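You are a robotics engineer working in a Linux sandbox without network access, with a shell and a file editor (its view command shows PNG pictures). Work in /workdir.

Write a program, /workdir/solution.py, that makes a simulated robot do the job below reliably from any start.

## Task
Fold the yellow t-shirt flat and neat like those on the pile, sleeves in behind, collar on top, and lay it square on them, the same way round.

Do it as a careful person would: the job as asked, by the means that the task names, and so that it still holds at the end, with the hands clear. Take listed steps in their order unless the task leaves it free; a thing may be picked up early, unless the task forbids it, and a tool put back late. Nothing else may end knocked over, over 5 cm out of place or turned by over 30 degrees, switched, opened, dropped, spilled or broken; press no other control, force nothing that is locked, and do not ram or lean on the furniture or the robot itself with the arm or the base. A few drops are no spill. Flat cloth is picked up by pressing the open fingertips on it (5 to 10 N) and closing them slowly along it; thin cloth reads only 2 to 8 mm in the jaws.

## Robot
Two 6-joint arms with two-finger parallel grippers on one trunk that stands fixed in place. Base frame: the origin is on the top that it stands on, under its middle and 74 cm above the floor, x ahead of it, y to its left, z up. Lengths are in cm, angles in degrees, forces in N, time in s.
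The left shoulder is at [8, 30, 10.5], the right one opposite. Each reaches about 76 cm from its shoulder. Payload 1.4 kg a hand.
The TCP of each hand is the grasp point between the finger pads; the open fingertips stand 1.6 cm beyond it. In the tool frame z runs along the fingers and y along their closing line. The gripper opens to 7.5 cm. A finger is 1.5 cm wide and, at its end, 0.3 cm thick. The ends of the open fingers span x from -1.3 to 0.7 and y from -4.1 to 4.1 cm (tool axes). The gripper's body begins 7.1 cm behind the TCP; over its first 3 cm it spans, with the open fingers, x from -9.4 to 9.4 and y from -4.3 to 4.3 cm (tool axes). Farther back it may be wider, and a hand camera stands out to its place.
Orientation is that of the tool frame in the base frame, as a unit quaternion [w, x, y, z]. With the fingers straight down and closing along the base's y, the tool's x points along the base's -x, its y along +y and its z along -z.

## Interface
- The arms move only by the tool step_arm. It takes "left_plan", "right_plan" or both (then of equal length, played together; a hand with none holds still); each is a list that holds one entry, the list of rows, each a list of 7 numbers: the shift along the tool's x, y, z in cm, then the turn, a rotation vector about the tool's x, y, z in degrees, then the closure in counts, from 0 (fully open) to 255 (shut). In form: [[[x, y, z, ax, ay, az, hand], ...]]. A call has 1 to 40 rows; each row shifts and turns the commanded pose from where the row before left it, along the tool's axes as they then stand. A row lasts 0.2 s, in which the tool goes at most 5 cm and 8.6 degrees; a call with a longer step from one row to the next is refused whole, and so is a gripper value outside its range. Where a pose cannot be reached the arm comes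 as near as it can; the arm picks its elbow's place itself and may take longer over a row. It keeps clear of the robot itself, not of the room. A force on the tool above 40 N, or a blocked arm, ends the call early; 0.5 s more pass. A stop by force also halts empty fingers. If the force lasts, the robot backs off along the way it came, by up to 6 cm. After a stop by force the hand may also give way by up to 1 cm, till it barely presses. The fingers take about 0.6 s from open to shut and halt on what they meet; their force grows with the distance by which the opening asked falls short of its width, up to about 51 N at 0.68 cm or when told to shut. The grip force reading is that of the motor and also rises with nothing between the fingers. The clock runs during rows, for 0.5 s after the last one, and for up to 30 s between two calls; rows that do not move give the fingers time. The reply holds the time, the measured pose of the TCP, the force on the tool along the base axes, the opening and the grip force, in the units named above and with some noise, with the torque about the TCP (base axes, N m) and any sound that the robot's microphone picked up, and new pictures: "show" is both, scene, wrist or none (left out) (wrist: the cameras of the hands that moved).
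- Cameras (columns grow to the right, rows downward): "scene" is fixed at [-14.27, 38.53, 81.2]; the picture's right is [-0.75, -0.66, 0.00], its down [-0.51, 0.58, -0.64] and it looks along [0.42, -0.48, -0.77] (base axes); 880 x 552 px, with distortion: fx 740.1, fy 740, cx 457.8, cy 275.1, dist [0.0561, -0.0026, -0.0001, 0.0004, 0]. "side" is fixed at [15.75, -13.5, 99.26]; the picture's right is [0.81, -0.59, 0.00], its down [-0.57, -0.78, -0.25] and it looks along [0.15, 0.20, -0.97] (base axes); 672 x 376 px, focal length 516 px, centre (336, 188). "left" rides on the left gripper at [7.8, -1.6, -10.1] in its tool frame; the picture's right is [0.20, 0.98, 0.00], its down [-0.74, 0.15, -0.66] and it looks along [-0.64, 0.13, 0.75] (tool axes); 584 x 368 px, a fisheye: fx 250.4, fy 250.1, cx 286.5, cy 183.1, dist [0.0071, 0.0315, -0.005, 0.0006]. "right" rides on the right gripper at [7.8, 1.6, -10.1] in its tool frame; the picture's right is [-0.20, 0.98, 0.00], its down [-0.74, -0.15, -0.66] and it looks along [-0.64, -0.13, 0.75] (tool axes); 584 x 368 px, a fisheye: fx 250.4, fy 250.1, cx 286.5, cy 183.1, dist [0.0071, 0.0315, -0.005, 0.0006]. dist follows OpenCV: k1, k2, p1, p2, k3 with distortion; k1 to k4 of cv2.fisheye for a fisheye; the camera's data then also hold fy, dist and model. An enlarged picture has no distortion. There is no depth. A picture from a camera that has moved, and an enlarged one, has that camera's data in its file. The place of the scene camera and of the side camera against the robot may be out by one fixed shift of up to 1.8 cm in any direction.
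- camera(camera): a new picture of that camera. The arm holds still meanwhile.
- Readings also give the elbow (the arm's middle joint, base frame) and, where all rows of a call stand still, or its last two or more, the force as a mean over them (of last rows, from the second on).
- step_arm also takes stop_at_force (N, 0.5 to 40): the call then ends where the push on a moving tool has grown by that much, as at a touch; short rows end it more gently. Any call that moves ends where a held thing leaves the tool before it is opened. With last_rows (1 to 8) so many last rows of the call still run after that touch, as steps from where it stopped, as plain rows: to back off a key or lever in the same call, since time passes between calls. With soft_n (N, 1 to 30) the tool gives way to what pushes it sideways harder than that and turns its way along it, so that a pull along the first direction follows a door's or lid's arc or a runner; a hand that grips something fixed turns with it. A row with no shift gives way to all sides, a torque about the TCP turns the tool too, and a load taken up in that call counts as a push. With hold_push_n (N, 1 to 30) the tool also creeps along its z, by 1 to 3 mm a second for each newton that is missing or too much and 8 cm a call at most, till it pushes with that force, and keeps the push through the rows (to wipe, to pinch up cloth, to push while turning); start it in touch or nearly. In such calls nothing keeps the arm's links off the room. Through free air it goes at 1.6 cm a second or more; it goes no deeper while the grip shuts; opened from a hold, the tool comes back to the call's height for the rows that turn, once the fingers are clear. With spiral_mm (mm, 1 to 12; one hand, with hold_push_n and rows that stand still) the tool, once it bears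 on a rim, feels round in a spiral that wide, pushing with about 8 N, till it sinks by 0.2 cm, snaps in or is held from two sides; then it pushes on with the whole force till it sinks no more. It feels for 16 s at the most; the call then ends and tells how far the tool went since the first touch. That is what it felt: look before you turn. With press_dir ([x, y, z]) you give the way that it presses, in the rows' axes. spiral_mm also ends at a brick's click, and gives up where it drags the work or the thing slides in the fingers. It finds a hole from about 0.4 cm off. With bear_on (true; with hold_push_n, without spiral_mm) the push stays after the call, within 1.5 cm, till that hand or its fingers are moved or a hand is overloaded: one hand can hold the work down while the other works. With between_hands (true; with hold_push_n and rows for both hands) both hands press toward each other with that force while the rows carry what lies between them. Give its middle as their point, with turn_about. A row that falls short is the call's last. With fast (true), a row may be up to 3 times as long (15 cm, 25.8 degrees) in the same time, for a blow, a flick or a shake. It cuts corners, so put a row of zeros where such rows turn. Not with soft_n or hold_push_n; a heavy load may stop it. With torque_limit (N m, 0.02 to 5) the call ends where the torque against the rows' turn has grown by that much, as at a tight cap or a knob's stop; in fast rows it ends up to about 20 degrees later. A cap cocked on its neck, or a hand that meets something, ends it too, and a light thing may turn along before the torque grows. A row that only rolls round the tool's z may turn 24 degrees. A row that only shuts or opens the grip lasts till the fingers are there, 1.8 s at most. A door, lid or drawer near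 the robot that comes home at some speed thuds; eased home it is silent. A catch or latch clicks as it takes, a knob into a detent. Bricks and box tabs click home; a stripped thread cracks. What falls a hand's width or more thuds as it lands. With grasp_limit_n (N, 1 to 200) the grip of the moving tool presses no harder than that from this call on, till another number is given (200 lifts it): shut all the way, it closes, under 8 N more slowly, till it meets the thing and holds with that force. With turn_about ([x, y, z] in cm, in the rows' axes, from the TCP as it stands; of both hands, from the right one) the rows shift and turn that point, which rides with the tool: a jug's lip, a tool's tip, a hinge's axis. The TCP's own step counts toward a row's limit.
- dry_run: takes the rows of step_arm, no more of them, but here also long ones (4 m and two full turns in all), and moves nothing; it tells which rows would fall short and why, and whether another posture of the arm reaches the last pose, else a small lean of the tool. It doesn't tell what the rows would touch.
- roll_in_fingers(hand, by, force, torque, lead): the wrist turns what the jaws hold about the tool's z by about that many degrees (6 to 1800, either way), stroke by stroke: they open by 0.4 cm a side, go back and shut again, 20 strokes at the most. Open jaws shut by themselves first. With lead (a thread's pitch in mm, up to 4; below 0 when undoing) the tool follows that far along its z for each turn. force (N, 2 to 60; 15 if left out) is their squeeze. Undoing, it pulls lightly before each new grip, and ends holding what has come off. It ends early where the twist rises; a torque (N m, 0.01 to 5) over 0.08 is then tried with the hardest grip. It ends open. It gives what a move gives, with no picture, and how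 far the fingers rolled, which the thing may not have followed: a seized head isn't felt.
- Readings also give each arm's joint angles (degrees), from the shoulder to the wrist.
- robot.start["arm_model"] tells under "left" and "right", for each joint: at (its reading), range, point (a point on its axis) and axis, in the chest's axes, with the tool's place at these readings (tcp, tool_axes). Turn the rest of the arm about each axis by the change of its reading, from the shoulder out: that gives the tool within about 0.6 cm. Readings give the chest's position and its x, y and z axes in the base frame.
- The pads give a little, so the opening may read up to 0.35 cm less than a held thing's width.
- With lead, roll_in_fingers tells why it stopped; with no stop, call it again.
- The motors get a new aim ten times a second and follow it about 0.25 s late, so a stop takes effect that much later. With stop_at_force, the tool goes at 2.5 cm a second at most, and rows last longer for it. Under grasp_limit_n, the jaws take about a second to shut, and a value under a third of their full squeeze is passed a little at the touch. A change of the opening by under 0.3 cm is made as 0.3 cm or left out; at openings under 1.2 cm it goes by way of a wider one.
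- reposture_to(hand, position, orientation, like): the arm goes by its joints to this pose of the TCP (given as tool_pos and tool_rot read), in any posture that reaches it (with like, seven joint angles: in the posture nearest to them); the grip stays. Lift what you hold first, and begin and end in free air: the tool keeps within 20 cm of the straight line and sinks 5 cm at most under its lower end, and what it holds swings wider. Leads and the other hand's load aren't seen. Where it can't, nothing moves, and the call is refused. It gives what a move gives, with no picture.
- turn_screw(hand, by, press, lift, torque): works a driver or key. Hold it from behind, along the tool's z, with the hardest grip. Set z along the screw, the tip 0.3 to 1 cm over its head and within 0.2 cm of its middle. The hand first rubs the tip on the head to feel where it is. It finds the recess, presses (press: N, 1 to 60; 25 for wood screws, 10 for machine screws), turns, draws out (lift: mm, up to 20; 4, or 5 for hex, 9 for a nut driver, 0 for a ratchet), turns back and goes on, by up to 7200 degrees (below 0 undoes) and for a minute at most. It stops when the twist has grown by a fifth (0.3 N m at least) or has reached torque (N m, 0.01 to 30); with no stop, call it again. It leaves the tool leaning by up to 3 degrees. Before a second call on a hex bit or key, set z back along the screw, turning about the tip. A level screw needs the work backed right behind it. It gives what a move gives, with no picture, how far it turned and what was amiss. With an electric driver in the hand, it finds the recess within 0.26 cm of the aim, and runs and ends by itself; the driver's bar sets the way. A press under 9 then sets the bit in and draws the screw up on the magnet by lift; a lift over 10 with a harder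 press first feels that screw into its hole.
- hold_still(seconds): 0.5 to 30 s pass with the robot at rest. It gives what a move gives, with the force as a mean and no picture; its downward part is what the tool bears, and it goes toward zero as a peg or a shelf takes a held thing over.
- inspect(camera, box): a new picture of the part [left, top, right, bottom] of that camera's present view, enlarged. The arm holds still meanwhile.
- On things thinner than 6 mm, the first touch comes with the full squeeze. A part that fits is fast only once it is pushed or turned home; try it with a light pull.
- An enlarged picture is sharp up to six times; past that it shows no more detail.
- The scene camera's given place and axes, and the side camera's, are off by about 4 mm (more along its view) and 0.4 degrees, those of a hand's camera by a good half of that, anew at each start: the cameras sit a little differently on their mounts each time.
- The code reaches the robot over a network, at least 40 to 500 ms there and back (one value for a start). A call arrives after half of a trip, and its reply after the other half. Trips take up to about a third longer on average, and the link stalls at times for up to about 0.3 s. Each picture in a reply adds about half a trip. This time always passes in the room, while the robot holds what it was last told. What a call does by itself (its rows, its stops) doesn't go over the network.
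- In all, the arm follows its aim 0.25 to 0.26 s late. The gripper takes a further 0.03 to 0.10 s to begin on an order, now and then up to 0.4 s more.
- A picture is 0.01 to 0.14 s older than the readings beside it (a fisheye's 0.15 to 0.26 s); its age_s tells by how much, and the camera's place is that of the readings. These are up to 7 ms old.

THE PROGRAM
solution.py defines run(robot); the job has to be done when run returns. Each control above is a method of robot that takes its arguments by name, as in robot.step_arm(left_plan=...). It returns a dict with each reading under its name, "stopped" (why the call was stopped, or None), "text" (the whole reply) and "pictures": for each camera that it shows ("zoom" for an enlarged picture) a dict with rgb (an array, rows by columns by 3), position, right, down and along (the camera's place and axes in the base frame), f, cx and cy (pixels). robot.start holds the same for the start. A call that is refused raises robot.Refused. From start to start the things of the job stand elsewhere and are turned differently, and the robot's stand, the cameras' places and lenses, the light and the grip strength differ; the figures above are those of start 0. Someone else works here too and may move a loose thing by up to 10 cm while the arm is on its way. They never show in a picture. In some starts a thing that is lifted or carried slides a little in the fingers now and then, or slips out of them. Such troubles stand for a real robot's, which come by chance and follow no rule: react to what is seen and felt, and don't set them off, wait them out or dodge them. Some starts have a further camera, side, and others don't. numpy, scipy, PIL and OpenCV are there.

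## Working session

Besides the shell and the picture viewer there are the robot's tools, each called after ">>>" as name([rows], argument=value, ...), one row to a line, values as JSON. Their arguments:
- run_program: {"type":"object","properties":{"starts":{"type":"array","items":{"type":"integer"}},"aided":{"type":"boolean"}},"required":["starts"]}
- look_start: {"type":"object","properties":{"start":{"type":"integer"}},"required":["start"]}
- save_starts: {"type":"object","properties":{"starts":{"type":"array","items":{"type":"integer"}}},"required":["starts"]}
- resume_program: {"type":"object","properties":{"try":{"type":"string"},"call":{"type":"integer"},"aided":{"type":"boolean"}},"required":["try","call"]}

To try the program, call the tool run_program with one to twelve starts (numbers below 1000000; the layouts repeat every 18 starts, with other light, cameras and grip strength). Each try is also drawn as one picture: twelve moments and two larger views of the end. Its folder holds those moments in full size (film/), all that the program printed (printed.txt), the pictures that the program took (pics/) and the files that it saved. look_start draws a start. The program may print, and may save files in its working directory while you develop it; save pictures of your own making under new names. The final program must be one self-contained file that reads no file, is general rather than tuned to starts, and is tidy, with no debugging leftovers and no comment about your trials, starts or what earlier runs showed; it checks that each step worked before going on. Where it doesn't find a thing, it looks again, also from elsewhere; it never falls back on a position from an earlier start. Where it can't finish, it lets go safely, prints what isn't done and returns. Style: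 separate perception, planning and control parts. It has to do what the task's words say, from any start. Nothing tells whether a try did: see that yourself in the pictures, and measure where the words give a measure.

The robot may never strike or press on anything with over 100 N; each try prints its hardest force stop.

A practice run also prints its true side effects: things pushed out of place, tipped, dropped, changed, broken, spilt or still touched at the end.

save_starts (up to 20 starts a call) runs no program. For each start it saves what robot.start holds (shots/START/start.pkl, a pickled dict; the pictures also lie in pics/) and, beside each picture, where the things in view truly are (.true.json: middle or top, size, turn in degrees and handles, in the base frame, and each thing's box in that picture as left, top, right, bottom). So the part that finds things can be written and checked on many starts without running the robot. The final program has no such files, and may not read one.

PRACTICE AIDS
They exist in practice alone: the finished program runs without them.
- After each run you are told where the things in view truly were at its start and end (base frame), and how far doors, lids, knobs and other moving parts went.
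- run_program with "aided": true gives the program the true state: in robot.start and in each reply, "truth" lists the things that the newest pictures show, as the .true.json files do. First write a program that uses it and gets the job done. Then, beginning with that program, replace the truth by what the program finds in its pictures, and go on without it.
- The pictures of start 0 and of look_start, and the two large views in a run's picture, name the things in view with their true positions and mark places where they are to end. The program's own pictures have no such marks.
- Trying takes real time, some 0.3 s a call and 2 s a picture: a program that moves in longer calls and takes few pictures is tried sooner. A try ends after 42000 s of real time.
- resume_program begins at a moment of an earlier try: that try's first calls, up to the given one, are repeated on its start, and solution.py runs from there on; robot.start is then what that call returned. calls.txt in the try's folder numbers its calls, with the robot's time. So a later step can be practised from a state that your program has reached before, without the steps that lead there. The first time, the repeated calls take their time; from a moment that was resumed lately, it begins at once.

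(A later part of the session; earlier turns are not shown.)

```bash
cd /workdir && sed -n 330,682p src/c_plan.py
```

```text
        near = np.argmax(length(points - points[far]) + merit)
        picks = [[far, near]] if length(points[far] - points[near]) > 38 else []
        merit += length(points - released[0])
    else:
        merit += 0.3 * np.minimum(points[:, 0], 24)
        depth += 1.0
    choices = [[edge_grasp(points[i], inward[i], depth) for i in pick] for pick in picks + list(np.argsort(-merit)[:, None])]
    cells = GRID[grown(outline.mask, -1.5) & site.free]
    if len(cells):
        choices.append([Grasp(cells[np.argmin(length(cells - site.centre))], 90.0, FULL_GAP)])
    return choices


def fold_line(side):
    """The shoulder end and the hem end of a side fold, in the pattern."""
    return np.array([[3.0, side * 10.1], [SHIRT_LENGTH, side * 11.1]])


def open_fold_line(outline, match, site):
    """Both ends of a side fold's line on the table, if the shirt lies open around them; else None."""
    best, line = 0.0, None
    for side in (1, -1):
        landmarks = np.array([NECK, HEM]) * [1, side]
        shifts = [local_shift(outline, match, length(OPEN.points - mark) < 8, 1.6) for mark in landmarks]
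        ends = match.place(fold_line(side) + shifts)
        gaps, nearest = cKDTree(outline.rim).query(ends)
        ends = outline.rim[nearest]
        fits = [match.fit[length(OPEN.points - mark) < 8].mean() for mark in landmarks]
        merit = min(fits) + match.fit[side * OPEN.points[:, 1] > FOLDED_WIDTH / 2].mean()
        if min(fits) > 0.45 and gaps.max() < 1.0 and merit > 1.2 and ends[:, 0].mean() > best and on_grid(site.free, ends).all():
            best, line = ends[:, 0].mean(), ends
    return line


def line_grasps(ends, depth):
    """Pinches that gather the cloth into a ridge along the line between two rim points."""
    along = unit(ends[1] - ends[0])
    return [Grasp(end + inset * along, angle_of(along) + 90, 4.2) for end, inset in zip(ends, (2.2, -0.6 * depth))]


def side_grasps(outline, match, site, depth):
    """Choices of pinches at the top and the bottom of one side of a recognised shirt, best first."""
    places, inward = match.place(OPEN.points), -turned(OPEN.normals, match.angle)
    seam = OPEN.points[:, 0] < SHIRT_LENGTH - 0.1
    lying = (ndimage.uniform_filter1d(match.fit, 3, mode="wrap") > 0.55) & seam & (abs(OPEN.points[:, 1]) > NECK[1])
    points, inward, local = places[lying], inward[lying], OPEN.points[lying]
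    doubt = np.zeros(len(points))
    tips, tip_inward, _ = usable_corners(outline, site)
    if len(tips):
        gap, nearest = OPEN.tree.query(match.local(tips))
        points, inward = np.r_[points, tips], np.r_[inward, tip_inward]
        local, doubt = np.r_[local, OPEN.points[nearest]], np.r_[doubt, np.where(gap < 5, gap, np.inf)]
    doubt += np.where(on_grid(site.free, points + inward), 0.4 * np.maximum(24 - points[:, 0], 0), np.inf)
    choices = []
    for side in (1, -1) if len(points) else ():
        wanted = np.array([fold_line(side)[0], [SHIRT_LENGTH - 1.5, side * HEM[1]]])
        cost = length((local - wanted[:, None]) * [[[1.4, 0.7]], [[1.0, 1.0]]]) + doubt
        top, bottom = cost.argmin(1)
        if cost[0, top] < 23 and cost[1, bottom] < 14:
            choices.append((cost[0, top] + cost[1, bottom], [edge_grasp(points[i], inward[i], depth) for i in (top, bottom)]))
    return [grasps for _, grasps in sorted(choices, key=lambda choice: choice[0])]


def shoulder_grasps(outline, match, site, depth):
    """Pinches on the rim nearest to where the far shoulder and hem corner belong, whether or not they lie flat."""
    free = np.flatnonzero(on_grid(site.free, outline.rim - outline.normals) & outline.sure)
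    wanted = match.place(np.array([(6.0, 16.0), HEM]) * [1, far_side(match)])
    picks = free[length(outline.rim[free] - wanted[:, None]).argmin(1)] if len(free) else []
    return [[edge_grasp(outline.rim[i], -outline.normals[i], depth) for i in picks]] if len(picks) else []


def sleeve_grasps(outline, match, site, depth):
    """Choices of one pinch, the nearest to a sleeve's tip first. Hanging from there brings front and back into line again."""
    points, inward, _ = usable_corners(outline, site)
    return [[edge_grasp(points[i], inward[i], depth)] for i in np.argsort(length(abs(match.local(points)) - SLEEVE_TIP))]


def far_side(frame):
    """The sign of y, in a shirt's frame, on the side away from the robot."""
    return 1 if wrapped(frame.angle) < 0 else -1


def plan_fetch(postures, outline, pile):
    """A pinch on a shirt that lies on or beside the pile, or None."""
    depth, beside = depth_of(outline.mask), pile.outside(GRID)
    cost = np.where((depth > 1) & (abs(beside) > 2) & postures.site.table, 0.1 * length(GRID - postures.site.centre) - np.minimum(depth, 5), np.inf)
    while cost.min() < np.inf:
        cell = np.unravel_index(np.argmin(cost), cost.shape)
        point = at_height(GRID[cell], (PILE_HEIGHT + 0.5) * (beside[cell] < 0))
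        options = [(hand, Aim(point, postures.facing(hand, point, pile.angle + quarter), gap=6.0)) for hand in HANDS for quarter in (0, 90, 180, 270)
                   if (pile.outside(point[:2] + np.outer([3, -3], heading(pile.angle + quarter + 90))) * np.sign(beside[cell])).min() > 1]
        strains = [postures.strain(hand, [aim], exact=True) for hand, aim in options]
        if min(strains, default=np.inf) < np.inf:
            return dict([options[np.argmin(strains)]])
        cost[length(GRID - point[:2]) < 4] = np.inf
    return None


def plan_shove(postures, packet, goal):
    """A hand's aims before and after it slides the packet toward a goal by pressing on it; or None.

    The fingers press where the friction under the shirt has its line of action, so that the cloth keeps its shape."""
    depth, middle = -packet.outside(GRID), packet.middle()
    cells, inner = GRID[depth > 0], GRID[depth > min(8.0, depth.max() - 0.5)]
    turn = np.clip(wrapped(goal.angle - packet.angle), -MOST_TURN, MOST_TURN)
    moved = Frame(goal.middle(), turn)
    slip = unit(moved.place(cells - middle) - cells)
    pull, moment = slip.mean(0), (turned(cells - middle, 90) * slip).sum(1).mean()
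    point = inner[np.argmin(length(inner - middle - turned(pull, -90) * moment / (pull @ pull + 0.1)))]
    start, end = at_height(point, 0.6), at_height(moved.place(point - middle), 0.6)
    options = [(hand, Aim(start, yaw, gap=FULL_GAP), Aim(end, yaw + 1.08 * turn, gap=FULL_GAP))
               for hand in HANDS for yaw in postures.chains[hand].bearing(start) + np.arange(-105, 106, 15)]
    costs = [postures.strain(hand, aims, exact=True) + 0.3 * length(start[:2] - postures.chains[hand].foot)
             + 0.1 * abs(wrapped(aims[0].yaw - packet.angle, 180)) for hand, *aims in options]
    hand, *aims = options[np.argmin(costs)]
    return [{hand: aim} for aim in aims] if min(costs) < np.inf else None


def plan_slide(postures, frame, goal, lead):
    """Both hands' aims before and after they slide the shirt at full length from one frame to another; or None.

    They press so far from its middle line, on the side that goes ahead, since cloth can be pulled but not pushed."""
    middle = np.array([SHIRT_LENGTH / 2, 0])
    side = np.sign(frame.local(goal.place(middle))[1])
    for reach in (13.5, 11.5, 9.5):
        spots = {hand: middle + [-far_side(frame) * SIDE[hand] * reach, side * lead] for hand in HANDS}
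        costs, aims = zip(*(postures.splayed({hand: Aim(at_height(where.place(spot), 0.6), wrapped(where.angle + 90, 180), gap=FULL_GAP)
                                              for hand, spot in spots.items()}) for where in (frame, goal)))
        if max(costs) < 15:
            return aims
    return None


@dataclass
class Flip:
    """How both hands take an edge of the shirt and lay it over.

    ends are the hands' last places in the shirt's frame, way is their direction on the table,
    and still marks the part of the rim that stays lying."""
    aims: dict
    ends: dict
    way: np.ndarray
    height: float
    slant: float
    still: np.ndarray

    def drag(self):
        """How far the inner fingers draw the shirt along as they close."""
        return -0.42 * np.mean([aim.gap for aim in self.aims.values()]) * self.way

    def course(self, postures, frame):
        """The cost and the stops of the hands' arcs over a shirt that lies in this frame.

        In the last two they open and brush on over the edge, so that it lies down flat."""
        runs = {hand: frame.place(self.ends[hand]) - aim.pos[:2] for hand, aim in self.aims.items()}
        costs, stops = zip(*(postures.splayed({
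            hand: Aim(at_height(aim.pos[:2] + share * runs[hand] + beyond * self.way, self.height + rise * min(length(runs[hand]), 21.0)),
                      aim.yaw, tuple(aim.lean - leant * self.slant * self.way), 2.5 * (beyond > 0))
            for hand, aim in self.aims.items()}, range(-24, 25, 12))
            for share, beyond, rise, leant in ((0.25, 0, 0.29, 0), (0.57, 0, 0.36, 0.2), (0.83, 0, 0.23, 0.6), (1, 0, 0, 1), (1, 1, 0.01, 0.8), (1, 6, 0, 0))))
        return sum(costs), stops


def near_side_flaw(outline, match):
    """The worst fault of the near side's fold, as a multiple of what is allowed."""
    (top, bottom), bulge = folded_edge(outline, match, -far_side(match))
    log("NOTE near", top.round(1), bottom.round(1), bulge.round(1))  # dev
    return max(abs(top - FOLDED_WIDTH / 2) / 1.6, abs(bottom - FOLDED_WIDTH / 2) / 2.0, abs(top - bottom) / 2.5, bulge / 1.3)


def far_side_flaw(match):
    """How much of the rim that should lie open is out of place, as a multiple of what is allowed."""
    return (1 - match.fit[far_side(match) * OPEN.points[:, 1] > -6].mean()) / 0.25


def place_for_side_flip(match, site):
    """Where the shirt has to lie for the fingers to find room on the table at its far sleeve; None if they do as it is."""
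    side, limit = far_side(match), min(site.front - 1.3, site.reach - 6.5, 48.7)
    tip = np.array(SLEEVE_TIP) * [1, side]
    if match.place(tip)[0] < limit:
        return None
    angle = -side * 86.0
    return Frame(np.array([limit - 1.2 - turned(tip, angle)[0], site.middle(40) - 2 * side - turned(OPEN.middle, angle)[1]]), angle)


def side_flip_grasps(outline, match):
    """Pinches across the tip of the far sleeve and the far side seam, at the hem."""
    side = far_side(match)
    inward, local = -side * heading(match.angle + 90), match.local(outline.rim) * [1, side]
    unfit = 50 * (outline.normals @ inward > -0.5)
    corner = local[np.argmax(local @ [0.6, 0.8])]
    tip, seam = (outline.rim[np.argmin(length(local - wanted) + unfit)] for wanted in ((SLEEVE_TIP[0], 30.0), corner - (2.0, 0.0)))
    return [Grasp(tip + 1.3 * inward, angle_of(inward), 4.6), edge_grasp(seam, inward, 3.0)]


def plan_side_flip(postures, outline, match):
    """The flip of the far side about a line that runs parallel to the near fold, or None."""
    side, aims = far_side(match), postures.share(side_flip_grasps(outline, match))
    if aims is None:
        return None
    ends, near = {}, folded_edge(outline, match, -side)[0]
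    for hand, aim in aims.items():
        x, y = match.local(aim.pos) * [1, side]
        fold = FOLDED_WIDTH - np.interp(x, (0, SHIRT_LENGTH), near) + 0.5 * (near[0] - FOLDED_WIDTH / 2)
        ends[hand] = x, side * (2 * fold - y + aim.gap / 2)
    slant = np.clip(3 * (match.place(list(ends.values()))[:, 0].min() - 10), 0, 25)
    return Flip(aims, ends, -side * heading(match.angle + 90), 1.6, slant, side * match.local(outline.rim)[:, 1] < 6)


def plan_hem_flip(postures, outline, strip):
    """The flip of a strip's hem onto its shoulders, or None where the two arms have no room for it."""
    side, way, depth = far_side(strip), -heading(strip.angle), 3.2
    across = {hand: -SIDE[hand] * (strip.width / 2 - 2.6) for hand in HANDS}
    grasps = {hand: edge_grasp(strip.place([strip.length + strip.skew * y / strip.width, y]), way, depth) for hand, y in across.items()}
    cost, aims = postures.splayed({hand: Aim(at_height(grasp.point, 0.0), wrapped(strip.angle + side * 90), gap=grasp.gap)
                                   for hand, grasp in grasps.items()})
    ends = {hand: (2 * PACKET_LENGTH - strip.length + depth + 1.8, y) for hand, y in across.items()}
    flip = Flip(aims, ends, way, 2.5, 0.0, strip.local(outline.rim)[:, 0] < 26)
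    return flip if cost < 25 and flip.course(postures, Frame(strip.origin + flip.drag(), strip.angle))[0] < 135 else None


def place_for_hem_flip(postures, outline, strip):
    """Where the strip has to lie for that flip, or None."""
    sign = -far_side(strip)
    for dx, dy, turn in sorted(itertools.product((0, -2, 2), (0, -2, 2, 4, 6, 8), (0, -6, 8)), key=lambda d: length(np.array(d) * [1, 1, 0.3])):
        goal = strip.moved([29 + dx, sign * (dy - 4)], sign * (112 + turn))
        if not postures.site.taken[goal.outside(GRID) < -1].any() and plan_hem_flip(postures, outline, goal):
            return goal
    return None


@dataclass
class Turnover:
    """How a hand takes the face-down packet beside the pile by its outer side and turns it over onto the pile like a page.

    way is the direction of that turn (the sign of y in the pile's frame) and roll tells which finger goes under the packet.
    The fingers point ahead by slant and toward its folded end by skew, and it lies by offset farther that way than the pile."""
    postures: Postures
    pile: Slab
    hand: str
    way: int
    roll: int
    slant: float
    skew: float
    offset: float

    def _aim(self, slab, x, y, z, slant, gap=0.0, tilt=0.0):
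        """An aim at x along and y across from a slab's middle, with the fingers slanting ahead and tilted along it."""
        along, ahead = at_height(heading(slab.angle + np.array([0, 90 * self.way])), 0.0)
        (upright, forward), (square, aside) = heading(slant), heading(self.skew + tilt)
        fingers = aside * along + square * (forward * ahead - upright * UP)
        closing = self.roll * (upright * ahead + forward * UP)
        return aim_at(self.postures.chains[self.hand], at_height(slab.middle(), z) + x * along + y * ahead,
                      np.stack([np.cross(closing, fingers), closing, fingers], -1), gap)

    def _eased(self, stops, aheads=(0,), tilts=(0,), tight=False):
        """The mean cost and the aims of stops about the pile's middle, each moved ahead, steepened or tilted as the arm needs."""
        changes, costs, aims = grid_of([0], aheads, [0], np.arange(-20, 61, 5), [0], tilts), [], []
        for stop in stops:
            options = [self._aim(self.pile, *option) for option in np.pad(stop, (0, 6 - len(stop))) + changes]
            cost = self.postures.strains(self.hand, options, stop[2] < 8, tight) + abs(changes) @ [0, 12.0 if tight else 3.0, 0, 0.15, 0, 1.0]
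            costs.append(cost.min())
            aims.append(options[np.argmin(cost)])
        return np.mean(costs), aims

    def _stand(self, packet, x, y, slide):
        """The cost and the aims with which the hand stands the packet up and draws it so far along the pile's side.

        Its lower edge trails, so the hand goes over the mark and comes back. Past the arm's foot it has to stand upright."""
        first, way = (x, y + 3, 6.0, 22), np.sign(slide)
        footprint = replace(packet, width=7.0).moved(self.pile.place([self.pile.length / 2, self.way * -14.3]), self.pile.angle)
        if self.postures.site.has_room(footprint):
            over = np.clip(0.3 * slide, -2, 2)
            return self._eased([first, (x, -17.0, 9.2, 10), (x + slide + over, -16.5, 9.4, 10, 0, np.clip(slide, -10, 10)),
                                (x + slide + over / 2, -13.0, 11.2, -5), (x + slide + over / 2, -8.5, 11.6, -20)], range(5))
        z, over, tilt = VARIANT
        along = [(x + share * (slide + over * way), -14.0, z, 0, 0, tilt * way) for share in (0.2, 0.4, 0.6, 0.8, 1.0)]
        return self._eased([first, (x, -15.5, 10.5, 0), *along, (x + slide + way, -13.0, z, 0), (x + slide + way, -8.5, 11.6, -20)],
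                           np.arange(0, 4.5, 0.75), (0, 10 * way), tight=True)

    def berth(self, packet):
        """Where the packet has to lie."""
        apart = (self.pile.width + packet.width) / 2 + min(1.8 + 0.1 * abs(self.offset), 2.8)
        return packet.moved(self.pile.place([self.pile.length / 2 + self.offset, -self.way * apart]), self.pile.angle)

    def scoop(self, packet):
        """The aims with a fingertip on the table beside the packet, with that finger under it, and with the hand shut."""
        def aim(depth, z, gap):
            ahead, up = gap / 2 * heading(self.slant)
            x = (1.5 + 0.25 * (depth - SCOOP_DEPTH)) * np.tan(np.radians(self.skew)) - 1.0
            return self._aim(packet, x, depth + ahead - packet.width / 2, z + up, self.slant, gap)

        return [aim(-2.5, 0.0, FULL_GAP), aim(SCOOP_DEPTH, 0.0, FULL_GAP), aim(SCOOP_DEPTH, 2.0, 0.0)]

    def arc(self, packet, trim=(0.0, 0.0), up=0.0):
        """The cost and the aims with which the hand stands the packet up beside the pile, lays it over, and leaves.

        The packet is to land by trim (in the pile's frame) from where it would otherwise; the fingers stay higher by up."""
        x, y = self.pile.local(self.scoop(packet)[-1].pos) * [1, self.way] - [self.pile.length / 2, 0]
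        slide = self.pile.length / 2 + trim[0] - self.pile.local(packet.middle())[0]
        end = np.array([x + slide, packet.width / 2 - SCOOP_DEPTH - 0.6 + self.way * trim[1]])
        off = np.array([-np.tan(np.radians(self.skew)), 1.0])
        lay = [(end[0], -3.5, 10.4, -35), (*end - [0, 3], 7.8 + up, -50), (*end, 6.1 + up, -60)]
        leave = [(*end + 1.5 * off, 6.7 + up, -60, 3.0), (*end + 9 * off, 6.9 + up, -60, 3.0), (*end + 9 * off, 13.0, -30, 3.0)]
        costs, aims = zip(self._stand(packet, x, y, slide), self._eased(lay + leave, tilts=(0, -10, 10)))
        return max(costs), aims[0], aims[1][:len(lay)], aims[1][len(lay):]

    def cost(self, packet):
        berth = self.berth(packet)
        strain = self.postures.strain(self.hand, self.scoop(berth), exact=True) if self.postures.site.has_room(berth) else np.inf
        return 0.4 * strain + 45 - self.slant + 0.3 * abs(self.skew) + 4 * abs(self.offset)


def plan_turnover(postures, pile):
    """The best turnover of a packet of the pile's size, or None."""
    plans = [Turnover(postures, pile, nearer_hand(pile.middle()), -postures.site.open_side(), *choice)
             for choice in itertools.product((1, -1), (45, 40, 35, 30), range(-40, 41, 10), np.arange(-24, 25, 1.5))]
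    costs = np.array([plan.cost(pile) for plan in plans])
    best = np.argsort(costs)[:40]
    costs = costs[best] + [3 * plans[i].arc(plans[i].berth(pile))[0] for i in best]
    return plans[best[np.argmin(costs)]] if costs.min() < np.inf else None


def plan_strokes(postures, creases, earlier):
    """Aims with which the fingertips brush twice across the shirt on the pile, toward the side by which it was held.

    Each round is lower than the earlier ones, and so more likely to drag the shirt: there are none unless the creases call for it."""
    pile, way = postures.site.pile, -postures.site.open_side()
    hand, held, z = nearer_hand(pile.middle()), way * pile.local(GRID)[..., 1] > -1, 7.1 - 0.33 * earlier
    if earlier > 3 or area_of(creases & held) < 3 + 2 * earlier or area_of(creases & ~held) > MOST_CREASES:
        return []
    yaw = postures.facing(hand, pile.middle(), pile.angle + 90 * way)
    return [postures.near({hand: Aim(at_height(pile.place([x, way * y]), height), yaw, gap=4.5)})
            for x in (6.0, 15.5) for y, height in ((0, 12.5), (0, z + 0.4), (12, z), (12, 12.5))]


def laid_flaw(plan, outline, creases, laid, pile):
    """The worst fault of the shirt on the pile, as a multiple of what is allowed."""
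    faults = [*pile.edge_errors(outline.rim), laid.length - pile.length, laid.width - pile.width, uncovered(plan, outline),
              laid.overhang, 1 - laid.fill, laid.collar, wrapped(laid.angle - pile.angle), area_of(creases)]
    return (np.abs(faults) / (6 * [2.5] + [2.8, 1.5, 0.12, 2.8, 10.0, MOST_CREASES])).max() if print_area(outline, laid) > 8 else np.inf


def plan_carry(postures, packet, goal):
    """The placing nearest to the goal to which a hand can slide the packet straight, and its aims for that (None if there is none)."""
    turn = wrapped(goal.angle - packet.angle)
    for shift in sorted(grid_of(*2 * [np.arange(-30, 31, 3)]), key=length):
        way = [packet.moved(packet.middle() + share * (goal.middle() + shift - packet.middle()),
                            packet.angle + share * np.clip(turn, -MOST_TURN, MOST_TURN)) for share in np.linspace(1, 0.2, 7)]
        stages = length(shift) >= min(abs(turn) // 30 * 3, 9) and all(map(postures.site.has_room, way)) and plan_shove(postures, packet, way[0])
        if stages:
            return way[0], stages
    return goal, plan_shove(postures, packet, goal)
```

```bash
cd /workdir && cat src/b_percept.py
```

```text
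# ======================================================================================
# Perception
# ======================================================================================

CELL = 0.25
GRID_ORIGIN = np.array([-20.0, -85.0])
GRID = GRID_ORIGIN + CELL * np.moveaxis(np.indices((340, 680)), 0, -1)
TABLE_TINT = 0.78, 1.21


def sampled(image, pixels):
    pixels = np.asarray(pixels, np.float32)
    rows = pixels.reshape(-1, pixels.shape[-2], 2)
    return cv2.remap(image, rows[..., 0], rows[..., 1], cv2.INTER_LINEAR).reshape(pixels.shape[:-1] + image.shape[2:])


def on_grid(layer, points):
    """Values of a plan-view layer at points of the table plane."""
    cells = np.clip(np.rint((np.asarray(points)[..., :2] - GRID_ORIGIN) / CELL).astype(int), 0, np.array(layer.shape[:2]) - 1)
    return layer[cells[..., 0], cells[..., 1]]


def grown(mask, by):
    """The mask widened by so many cm, or narrowed if that is negative."""
    disc = cv2.getStructuringElement(cv2.MORPH_ELLIPSE, (2 * int(round(abs(by) / CELL)) + 1,) * 2)
    return (cv2.dilate if by > 0 else cv2.erode)(mask.astype(np.uint8), disc) > 0


def largest_patch(mask):
    labels, count = ndimage.label(mask)
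    return labels == 1 + np.argmax(np.bincount(labels.ravel())[1:]) if count else mask


def hull_of(mask):
    corners = cv2.convexHull(cv2.findNonZero(mask.astype(np.uint8)))
    return cv2.fillConvexPoly(np.zeros(mask.shape, np.uint8), corners, 1) > 0


def depth_of(mask):
    """For each cell, how far it lies inside the mask."""
    return CELL * cv2.distanceTransform(mask.astype(np.uint8), cv2.DIST_L2, 5)


def area_of(mask):
    return np.count_nonzero(mask) * CELL ** 2


def balanced(rgb):
    """The picture without its colour cast, judged by the blue table."""
    r, g, b = (rgb[::4, ::4].reshape(-1, 3).astype(np.float32) + 4).T
    table = (r > 0.64 * g) & (r < 0.95 * g) & (b > g) & (b < 1.5 * g) & (b > 1.2 * r) & (g > 45) & (b < 250)
    if table.sum() < 200:
        return rgb
    gain = [TABLE_TINT[0] / np.median(r[table] / g[table]), 1, TABLE_TINT[1] / np.median(b[table] / g[table])]
    return np.clip(rgb * np.float32(gain / np.max(gain)), 0, 255).astype(np.uint8)


class Colours:
    """Colour classes of a picture, from ratios that do not depend on its brightness."""

    def __init__(self, rgb):
        r, g, b = np.moveaxis(cv2.GaussianBlur(rgb.astype(np.float32), (0, 0), 0.7) + 4, -1, 0)
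        self.value = np.maximum(np.maximum(r, g), b)
        self.yellow = (b < 0.58 * g) & (g > 0.62 * r) & (g < 1.06 * r) & (r > 35)
        self.warm = (b < 0.85 * g) & (g > 0.55 * r) & (g < 1.1 * r) & (r > 30)
        self.orange = (g < 0.58 * r) & (b < 0.5 * r) & (r > 60)
        self.teal = (r < 0.65 * g) & (b < 1.14 * g) & (b > 0.72 * g) & (g > 30)
        self.blue = (b > 1.08 * g) & (g > 1.08 * r) & (b > 1.27 * r) & (b > 35)
        self.pale = (b > 0.78 * g) & (r > 0.85 * b) & (g > 0.8 * r)


def camera_shift(view):
    """How far a fixed camera truly stands from its given place, judged by the dark plates under the arms."""
    points, normals = [], []
    for side in (1, -1):
        for x in np.arange(PLATE_X[0] + 0.6, PLATE_X[1] - 0.5, 0.4):
            points += [(x, side * PLATE_Y[0]), (x, side * PLATE_Y[1])]
            normals += [(0, -side), (0, side)]
        for y in np.r_[PLATE_Y[0] + np.arange(0.6, 7, 0.6), PLATE_Y[1] - np.arange(0.6, 7, 0.6)]:
            points += [(PLATE_X[0], side * y), (PLATE_X[1], side * y)]
            normals += [(-1, 0), (1, 0)]
    points, normals = at_height(points, 0.2), at_height(normals, 0.0)
    rgb = view.rgb.astype(np.float32)
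    blue = cv2.GaussianBlur(np.maximum(rgb[..., 2] - rgb[..., 0], 0), (0, 0), 0.7)
    dark = cv2.GaussianBlur((rgb.max(-1) < 110).astype(np.float32), (0, 0), 0.7)
    best = np.zeros(3)
    for span, step, gap in ((3.0, 0.5, 0.5), (0.6, 0.15, 0.25)):
        axis = np.arange(-span, span + 1e-6, step)
        shifts = best + grid_of(axis, axis, axis)
        inner = view.project(points - gap * normals - shifts[:, None])
        outer = view.project(points + gap * normals - shifts[:, None])
        score = (np.maximum(sampled(blue, outer) - sampled(blue, inner), 0) * sampled(dark, inner)).sum(1)
        best = shifts[np.argmax(score / max(score.max(), 1) - 0.004 * (shifts ** 2).sum(1))]
    return best


def unblocked(view, balls):
    """Picture mask that is 1 where none of the balls (x, y, z, radius) or the stand is in the way."""
    mask = view.clear.copy()
    stand = [(x - POLE_LEAN * z, y, z, 0.8 * radius) for x, y, top, radius in POSTS for z in np.arange(0, top + 1, 2.0)]
    for *centre, radius in [*balls, *stand]:
        depth = (centre - view.pos) @ view.axes[2]
        if depth > 1:
            pixel = view.project(centre)
            cv2.circle(mask, (int(pixel[0]), int(pixel[1])), int((radius + 0.7) * view.focal[0] / depth), 0, -1)
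    return mask


class PlanView:
    """The table from straight above, put together from several pictures; earlier ones take precedence."""

    def __init__(self, views, balls, z=0.4):
        self.rgb = np.zeros(GRID.shape[:2] + (3,), np.uint8)
        self.seen = np.zeros(GRID.shape[:2], bool)
        self.z = z
        for view in views:
            self.add(view, balls)

    def add(self, view, balls):
        pixels = view.project(at_height(GRID, self.z))
        new = (sampled(unblocked(view, balls), pixels) > 0.99) & ~self.seen
        self.rgb[new] = sampled(balanced(view.rgb), pixels)[new]
        self.seen |= new


def find_table(plan):
    """Front edge (x), right edge and left edge (y) of the blue top, as far as it is seen."""
    top = grown(grown(Colours(plan.rgb).blue & plan.seen, -1.5), 1.5)
    top &= largest_patch(grown(top, 12))
    edges = []
    for axis, way in ((0, 1), (1, -1), (1, 1)):
        ends = np.where(top, way * GRID[..., axis], -np.inf).max(axis)
        edges.append(way * np.sort(ends)[-int(8 / CELL)])
    return edges


@dataclass
class Outline:
    """The shirt from above: its region, its rim (anticlockwise, in steps of RIM_STEP, at height z) and its print."""
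    mask: np.ndarray
    rim: np.ndarray
    normals: np.ndarray
    sure: np.ndarray
    printed: np.ndarray
    z: float

    def corners(self, reach=3.0):
        """Indices of the rim's outward corners, with the angle and the inward direction along the whole rim."""
        count = int(reach / RIM_STEP)
        back, ahead = np.roll(self.rim, count, 0) - self.rim, np.roll(self.rim, -count, 0) - self.rim
        angle = (angle_of(back) - angle_of(ahead)) % 360
        sharpest = angle == ndimage.minimum_filter1d(angle, 2 * count - 1, mode="wrap")
        return np.flatnonzero(sharpest & (angle < 155) & self.sure), angle, heading(angle_of(ahead) + angle / 2)


RIM_STEP = 0.5


def outline_of(mask, seen, ink, z):
    contour = max(cv2.findContours(mask.astype(np.uint8), cv2.RETR_EXTERNAL, cv2.CHAIN_APPROX_NONE)[0], key=len)
    rim = ndimage.gaussian_filter1d(GRID_ORIGIN + CELL * contour[:, 0, ::-1], 1.2, axis=0, mode="wrap")
    rim = resampled(np.r_[rim, rim[:1]], RIM_STEP)
    normals = turned(unit(np.roll(rim, -2, 0) - np.roll(rim, 2, 0)), -90)
    return Outline(mask, rim, normals, on_grid(grown(seen, -0.75), rim), ink & grown(mask, -1.0), z)


def find_shirt(plan, table, folded=False):
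    """The outline of the yellow shirt on the table (a mask), or None. A folded one runs straight where hidden or printed."""
    colours = Colours(plan.rgb)
    core = grown(grown(colours.yellow & plan.seen & table, -0.25), 0.25)
    core &= largest_patch(grown(core, 1.5))
    if area_of(core) < 60:
        return None
    core = ndimage.binary_propagation(core, mask=colours.yellow & plan.seen & grown(table, 4))
    filled = ndimage.binary_fill_holes(core | (grown(core, 0.25) & colours.warm & table))
    bright = colours.value > 0.75 * np.median(colours.value[core])
    ink = (colours.pale & bright | colours.orange) & plan.seen & (hull_of(filled) if folded else grown(grown(filled, 4), -4))
    ink = grown(grown(ink, -0.25), 0.25) & grown(table, -0.5)
    mask = largest_patch(ndimage.binary_fill_holes(grown(grown(filled | ink, 0.25), -0.25)))
    if folded:
        mask = ndimage.binary_fill_holes(mask | hull_of(mask) & (~plan.seen | grown(ink & colours.pale, 5)))
    return outline_of(mask, plan.seen, ink | colours.blue, plan.z)


@dataclass
class Frame:
    """A shirt's own axes on the table: from the middle of its collar end, x runs down its length."""
    origin: np.ndarray
    angle: float

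    def place(self, points):
        return self.origin + turned(points, self.angle)

    def local(self, points):
        return turned(np.asarray(points)[..., :2] - self.origin, -self.angle)


@dataclass
class Match(Frame):
    """A placing of the flat pattern on an outline; fit tells for each pattern point how well it lies on the rim."""
    fit: np.ndarray
    score: float


def likely_placings(pattern, rim, normals, count=70):
    """Origins and angles of the pattern that many pairs of like-turned rim and pattern points vote for."""
    turn = angle_of(normals)[:, None] - angle_of(pattern.normals)
    corner = rim.min(0) - 35
    size = (rim.max(0) + 36 - corner).astype(int)
    found = []
    for angle in range(0, 360, 4):
        i, j = np.nonzero(np.abs(wrapped(turn - angle)) < 12)
        cells = np.rint(rim[i] - turned(pattern.points[j] - pattern.middle, angle) - corner).astype(int)
        weight = 1 / np.sqrt(np.bincount(pattern.edge))[pattern.edge[j]]
        votes = np.bincount(cells[:, 0] * size[1] + cells[:, 1], weight, size.prod()).reshape(size)
        votes = cv2.GaussianBlur(votes.astype(np.float32), (0, 0), 0.8)
        peaks = np.argwhere((votes == cv2.dilate(votes, np.ones((5, 5)))) & (votes > 0.75 * votes.max()))
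        found += [(votes[tuple(p)], *(corner + p - turned(pattern.middle, angle)), angle) for p in peaks]
    found = np.array(sorted(found, reverse=True)[:count])
    return found[:, 1:3], found[:, 3]


def settle(points, normals, outline, origins, angles, tolerance=0.7):
    """Shifts and turns each placing of a shape till it lies best on the rim. Returns origins, angles and the fit of each point."""
    rim = outline.rim[outline.sure]
    tree = cKDTree(np.c_[rim, 3 * outline.normals[outline.sure]])
    for slack in np.maximum([1.5, 1.2, 0.9, 0, 0, 0], tolerance):
        arms, facing = turned(points, angles[:, None]), turned(normals, angles[:, None])
        gap, nearest = tree.query(np.concatenate([origins[:, None] + arms, 3 * facing], -1), distance_upper_bound=3)
        fit = np.exp(-0.5 * (gap / slack) ** 2)
        miss = ((rim[nearest % len(rim)] - origins[:, None] - arms) * facing).sum(-1)
        slope = np.concatenate([facing, (turned(arms, 90) * facing).sum(-1, keepdims=True)], -1)
        step = np.linalg.solve(np.einsum("kn,kni,knj->kij", fit, slope, slope) + np.diag([1, 1, 100]),
                               np.einsum("kn,kni->ki", fit * miss, slope)[..., None])[..., 0]
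        origins, angles = origins + step[:, :2], angles + np.degrees(step[:, 2])
    return origins, angles, np.minimum(1.25 * fit, 1)


def match_pattern(pattern, outline, print_bonus=3.0):
    """The distinct ways in which part of the pattern fits the outline, best first."""
    placings = likely_placings(pattern, outline.rim[outline.sure], outline.normals[outline.sure])
    cloth, ink = GRID[::6, ::6][outline.mask[::6, ::6]], GRID[outline.printed]
    matches = []
    for origin, angle, row in zip(*settle(pattern.points, pattern.normals, outline, *placings)):
        match = Match(origin, angle, row, 0.0)
        edges = (np.sqrt(np.bincount(pattern.edge, row) + 1) - 1).sum()
        corners = (row[pattern.corners - 2] * row[pattern.corners + 1]).sum()
        match.score = 2 * edges + 2 * corners + 8 * (pattern.outside(match.local(cloth)) < 0.5).mean()
        if len(ink) > 50 and length(match.local(ink.mean(0)) - PRINT) < 5:
            match.score += print_bonus
        matches.append(match)
    distinct = []
    for match in sorted(matches, key=lambda m: -m.score):
        if all(abs(wrapped(match.angle - m.angle)) > 15 or length(match.origin - m.origin) > 6 for m in distinct):
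            distinct.append(match)
    return distinct


def recognise(outline):
    """The match of the open pattern, if one is clearly the best; else None."""
    best, *others = match_pattern(OPEN, outline)
    return best if best.score > max([25.5] + [match.score for match in others]) + 2.5 else None


def follow(frame, before, part, after, shift):
    """The frame of a part of the rim (a mask of its points) that should have moved by about this shift; None if it lies elsewhere."""
    origins, angles, fit = settle(frame.local(before.rim[part]), turned(before.normals[part], -frame.angle), after,
                                  frame.origin + np.outer([1.0, 0.5, 0.0], shift), np.full(3, frame.angle))
    best = np.argmax(fit.sum(1) - np.arange(3))
    return Frame(origins[best], angles[best]) if fit[best].sum() * RIM_STEP > 10 else None


def print_area(outline, frame):
    """How much of the print shows, where it belongs."""
    return area_of(outline.printed & (length(frame.local(GRID) - PRINT) < 9))


def local_shift(outline, frame, part, reach):
    """How far a part of the pattern (a mask of its points) has to be shifted, in the frame's axes, to lie on the rim."""
    axis = np.arange(-reach, reach + 0.01, 0.2)
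    shifts = grid_of(axis, axis)
    tree = cKDTree(np.c_[frame.local(outline.rim), turned(outline.normals, -frame.angle)])
    gaps = tree.query(np.c_[OPEN.points, OPEN.normals][part] + np.c_[shifts, 0 * shifts][:, None])[0]
    return shifts[np.argmin(np.minimum(gaps, 1.2).mean(1) + 0.01 * length(shifts))]


@dataclass
class Slab(Frame):
    """A folded shirt as a rectangle, with what spoils that shape."""
    length: float = FOLDED_LENGTH
    width: float = FOLDED_WIDTH
    taper: float = 0.0
    skew: float = 0.0
    overhang: float = 0.0
    fill: float = 1.0
    collar: float = 0.0

    def middle(self):
        return self.place([self.length / 2, 0])

    def moved(self, middle, angle):
        return replace(self, origin=middle - self.length / 2 * heading(angle), angle=angle)

    def rim(self):
        """The points of the folded pattern, scaled to its size."""
        return FOLDED.points * [self.length / FOLDED_LENGTH, self.width / FOLDED_WIDTH]

    def distance(self, other):
        """About how far the corners of another slab lie from where they would if it lay square on this one."""
        return length(other.middle() - self.middle()) + 0.2 * abs(wrapped(other.angle - self.angle))

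    def edge_errors(self, rim):
        """How far a rim's least and greatest x and y, in this slab's frame, lie from its own edges."""
        local = self.local(rim)
        return np.r_[local.min(0), local.max(0)] - [0, -self.width / 2, self.length, self.width / 2]

    def flaw(self, wanted_length):
        """Its worst fault, as a multiple of what is allowed."""
        faults = [self.length - wanted_length, self.width - FOLDED_WIDTH, self.taper, self.skew, self.overhang, 1 - self.fill, self.collar]
        return (np.abs(faults) / [1.8, 2.0, 2.8, 2.8, 1.5, 0.11, 2.2]).max()

    def outside(self, points):
        """How far points lie outside the rectangle; negative inside it."""
        size = np.array([self.length, self.width])
        return (abs(self.local(points) - [self.length / 2, 0]) - size / 2).max(-1)


def median_line(x, y):
    """Slope and offset of a line through points, unmoved by a few strays."""
    i, j = np.nonzero(x[:, None] - x > 3)
    slope = np.median((y[i] - y[j]) / (x[i] - x[j])) if len(i) else 0.0
    return slope, np.median(y - slope * x)


def folded_edge(outline, frame, side):
    """How far a shirt's folded side lies from its middle line at the collar and at the hem, and by how much it bulges."""
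    (x, y), facing = (frame.local(outline.rim) * [1, side]).T, side * turned(outline.normals, -frame.angle)[:, 1]
    slope, offset = median_line(x[facing > 0.8], y[facing > 0.8])
    return offset + slope * np.array([0, SHIRT_LENGTH]), (y - slope * x - offset).max()


def fit_slab(outline, angle):
    """The rectangle of a folded shirt whose length runs from the collar roughly in this direction."""
    frame = Frame(GRID[outline.mask].mean(0), angle)
    for _ in range(3):
        (x, y), facing = frame.local(outline.rim).T, turned(outline.normals, -frame.angle)
        sides = [(side * facing[:, 1] > 0.8) & (side * y > 0) for side in (1, -1)]
        (left_slope, left), (right_slope, right) = (median_line(x[side], y[side]) for side in sides)
        frame = Frame(frame.place([0, (left + right) / 2]), frame.angle + np.degrees((left_slope + right_slope) / 2))
    end = (facing[:, 0] > 0.8) & (x > 0)
    skew, far = median_line(y[end], x[end])
    near = np.sort(x)[2]
    slab = Slab(frame.place([near, 0]), frame.angle, far - near, left - right)
    slab.taper, slab.skew = (left_slope - right_slope) * slab.length, skew * slab.width
    slab.overhang = slab.outside(outline.rim).max()
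    slab.fill = outline.mask[slab.outside(GRID) < 0].mean()
    slab.collar = local_shift(outline, slab, length(OPEN.points) < 7.5, 4.6)[1]
    return slab


def find_creases(plan, outline, slab):
    """Mask of the narrow shadows that ridges cast on the plain cloth of a folded shirt, away from its collar."""
    colours = Colours(plan.rgb)
    plain = grown(outline.mask & colours.yellow & plan.seen, -0.75) & (length((slab.local(GRID) - [0.5, slab.collar]) * [1, 1.1]) > 8.0)

    def brightness(reach):
        total, weight = (cv2.GaussianBlur(np.float32(layer), (0, 0), reach / CELL) for layer in (plain * np.log(colours.value), plain))
        return total / (weight + 1e-6)

    return plain & (brightness(1.5) - brightness(0.45) > 0.06)


def uncovered(plan, outline):
    """How far the top of the pile shows beyond the shirt that lies on it."""
    beyond = depth_of(~outline.mask)
    return beyond[grown(Colours(plan.rgb).teal & plan.seen & (beyond < 6), -0.5)].max(initial=0.0)


def relocate(slab, outline):
    """The slab, moved onto an outline that shows part of it; None if there is no such outline near it."""
    if outline is None or outline.sure.sum() < 20:
        return None
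    tries = grid_of(*2 * [np.arange(-6, 7, 3)], np.arange(-20, 21, 10))
    middles, angles, fit = settle(slab.rim() - [slab.length / 2, 0], FOLDED.normals, outline,
                                  slab.middle() + tries[:, :2], slab.angle + tries[:, 2], 1.5)
    best = np.argmax(fit.sum(1))
    log("NOTE relocate", fit[best].mean().round(2), (fit[best].sum() / outline.sure.sum() / RIM_STEP).round(2))  # dev
    return slab.moved(middles[best], angles[best]) if fit[best].sum() > max(22, 0.55 * outline.sure.sum() * RIM_STEP) else None


def pile_outline(plan):
    """The outline of the teal shirt on top of the pile, or None."""
    colours = Colours(plan.rgb)
    teal = grown(grown(colours.teal & plan.seen, -0.25), 0.25)
    teal &= largest_patch(grown(grown(teal, -0.5), 3))
    if area_of(teal) < 40:
        return None
    ink = colours.pale & (colours.value > 1.1 * np.median(colours.value[teal])) | colours.orange
    outline = outline_of(hull_of(teal), plan.seen & ~colours.yellow & grown(teal, 3), ink, plan.z)
    return outline if outline.sure.sum() > 20 else None


def find_pile(plan, angle=None):
    """The match of the folded pattern that agrees best with the pile's rim and print, and roughly with this angle; or None."""
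    outline = pile_outline(plan)
    matches = match_pattern(FOLDED, outline, 12.0) if outline else []
    return next((match for match in matches if angle is None or abs(wrapped(match.angle - angle)) < 40), None)


def camera_error(view, pile):
    """The correction of a hand camera's pose with which the pile appears in its true shape and at its known place."""
    outline = pile_outline(PlanView([view], [], PILE_RIM_HEIGHT))
    pixels = view.project(at_height(outline.rim[outline.sure], outline.z))

    def misfit(change):
        return np.r_[FOLDED.outside(pile.local(view.corrected(change).on_plane(pixels, outline.z))), 0.08 * change]

    def slopes(change):
        return np.array([misfit(change + step) - misfit(change - step) for step in np.eye(6) / 4]).T * 2

    return optimize.least_squares(misfit, np.zeros(6), slopes, loss="soft_l1", f_scale=0.5, max_nfev=20).x


def pile_slide(plan, pile, side):
    """How far the top of the pile has slid toward this side, judged by as much of that edge as shows."""
    x, y = np.moveaxis(pile.local(GRID) * [1, side] - [pile.length / 2, pile.width / 2], -1, 0)
    teal = grown(grown(Colours(plan.rgb).teal & plan.seen, -0.25), 0.25) & (abs(x) < 7.5) & (abs(y) < 5)
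    return np.clip(np.sort(y[teal])[-20] + 0.9, 0, 3) if area_of(teal) > 4 else 0.0


def moved_pile(plan, pile):
    """Where the pile now stands if it shows well outside its known place; else None."""
    beside = pile.outside(GRID)
    stray = grown(Colours(plan.rgb).teal & plan.seen & (beside > 1.5) & (beside < 14), -0.5)
    return find_pile(plan, pile.angle) if area_of(stray) > 12 else None
```

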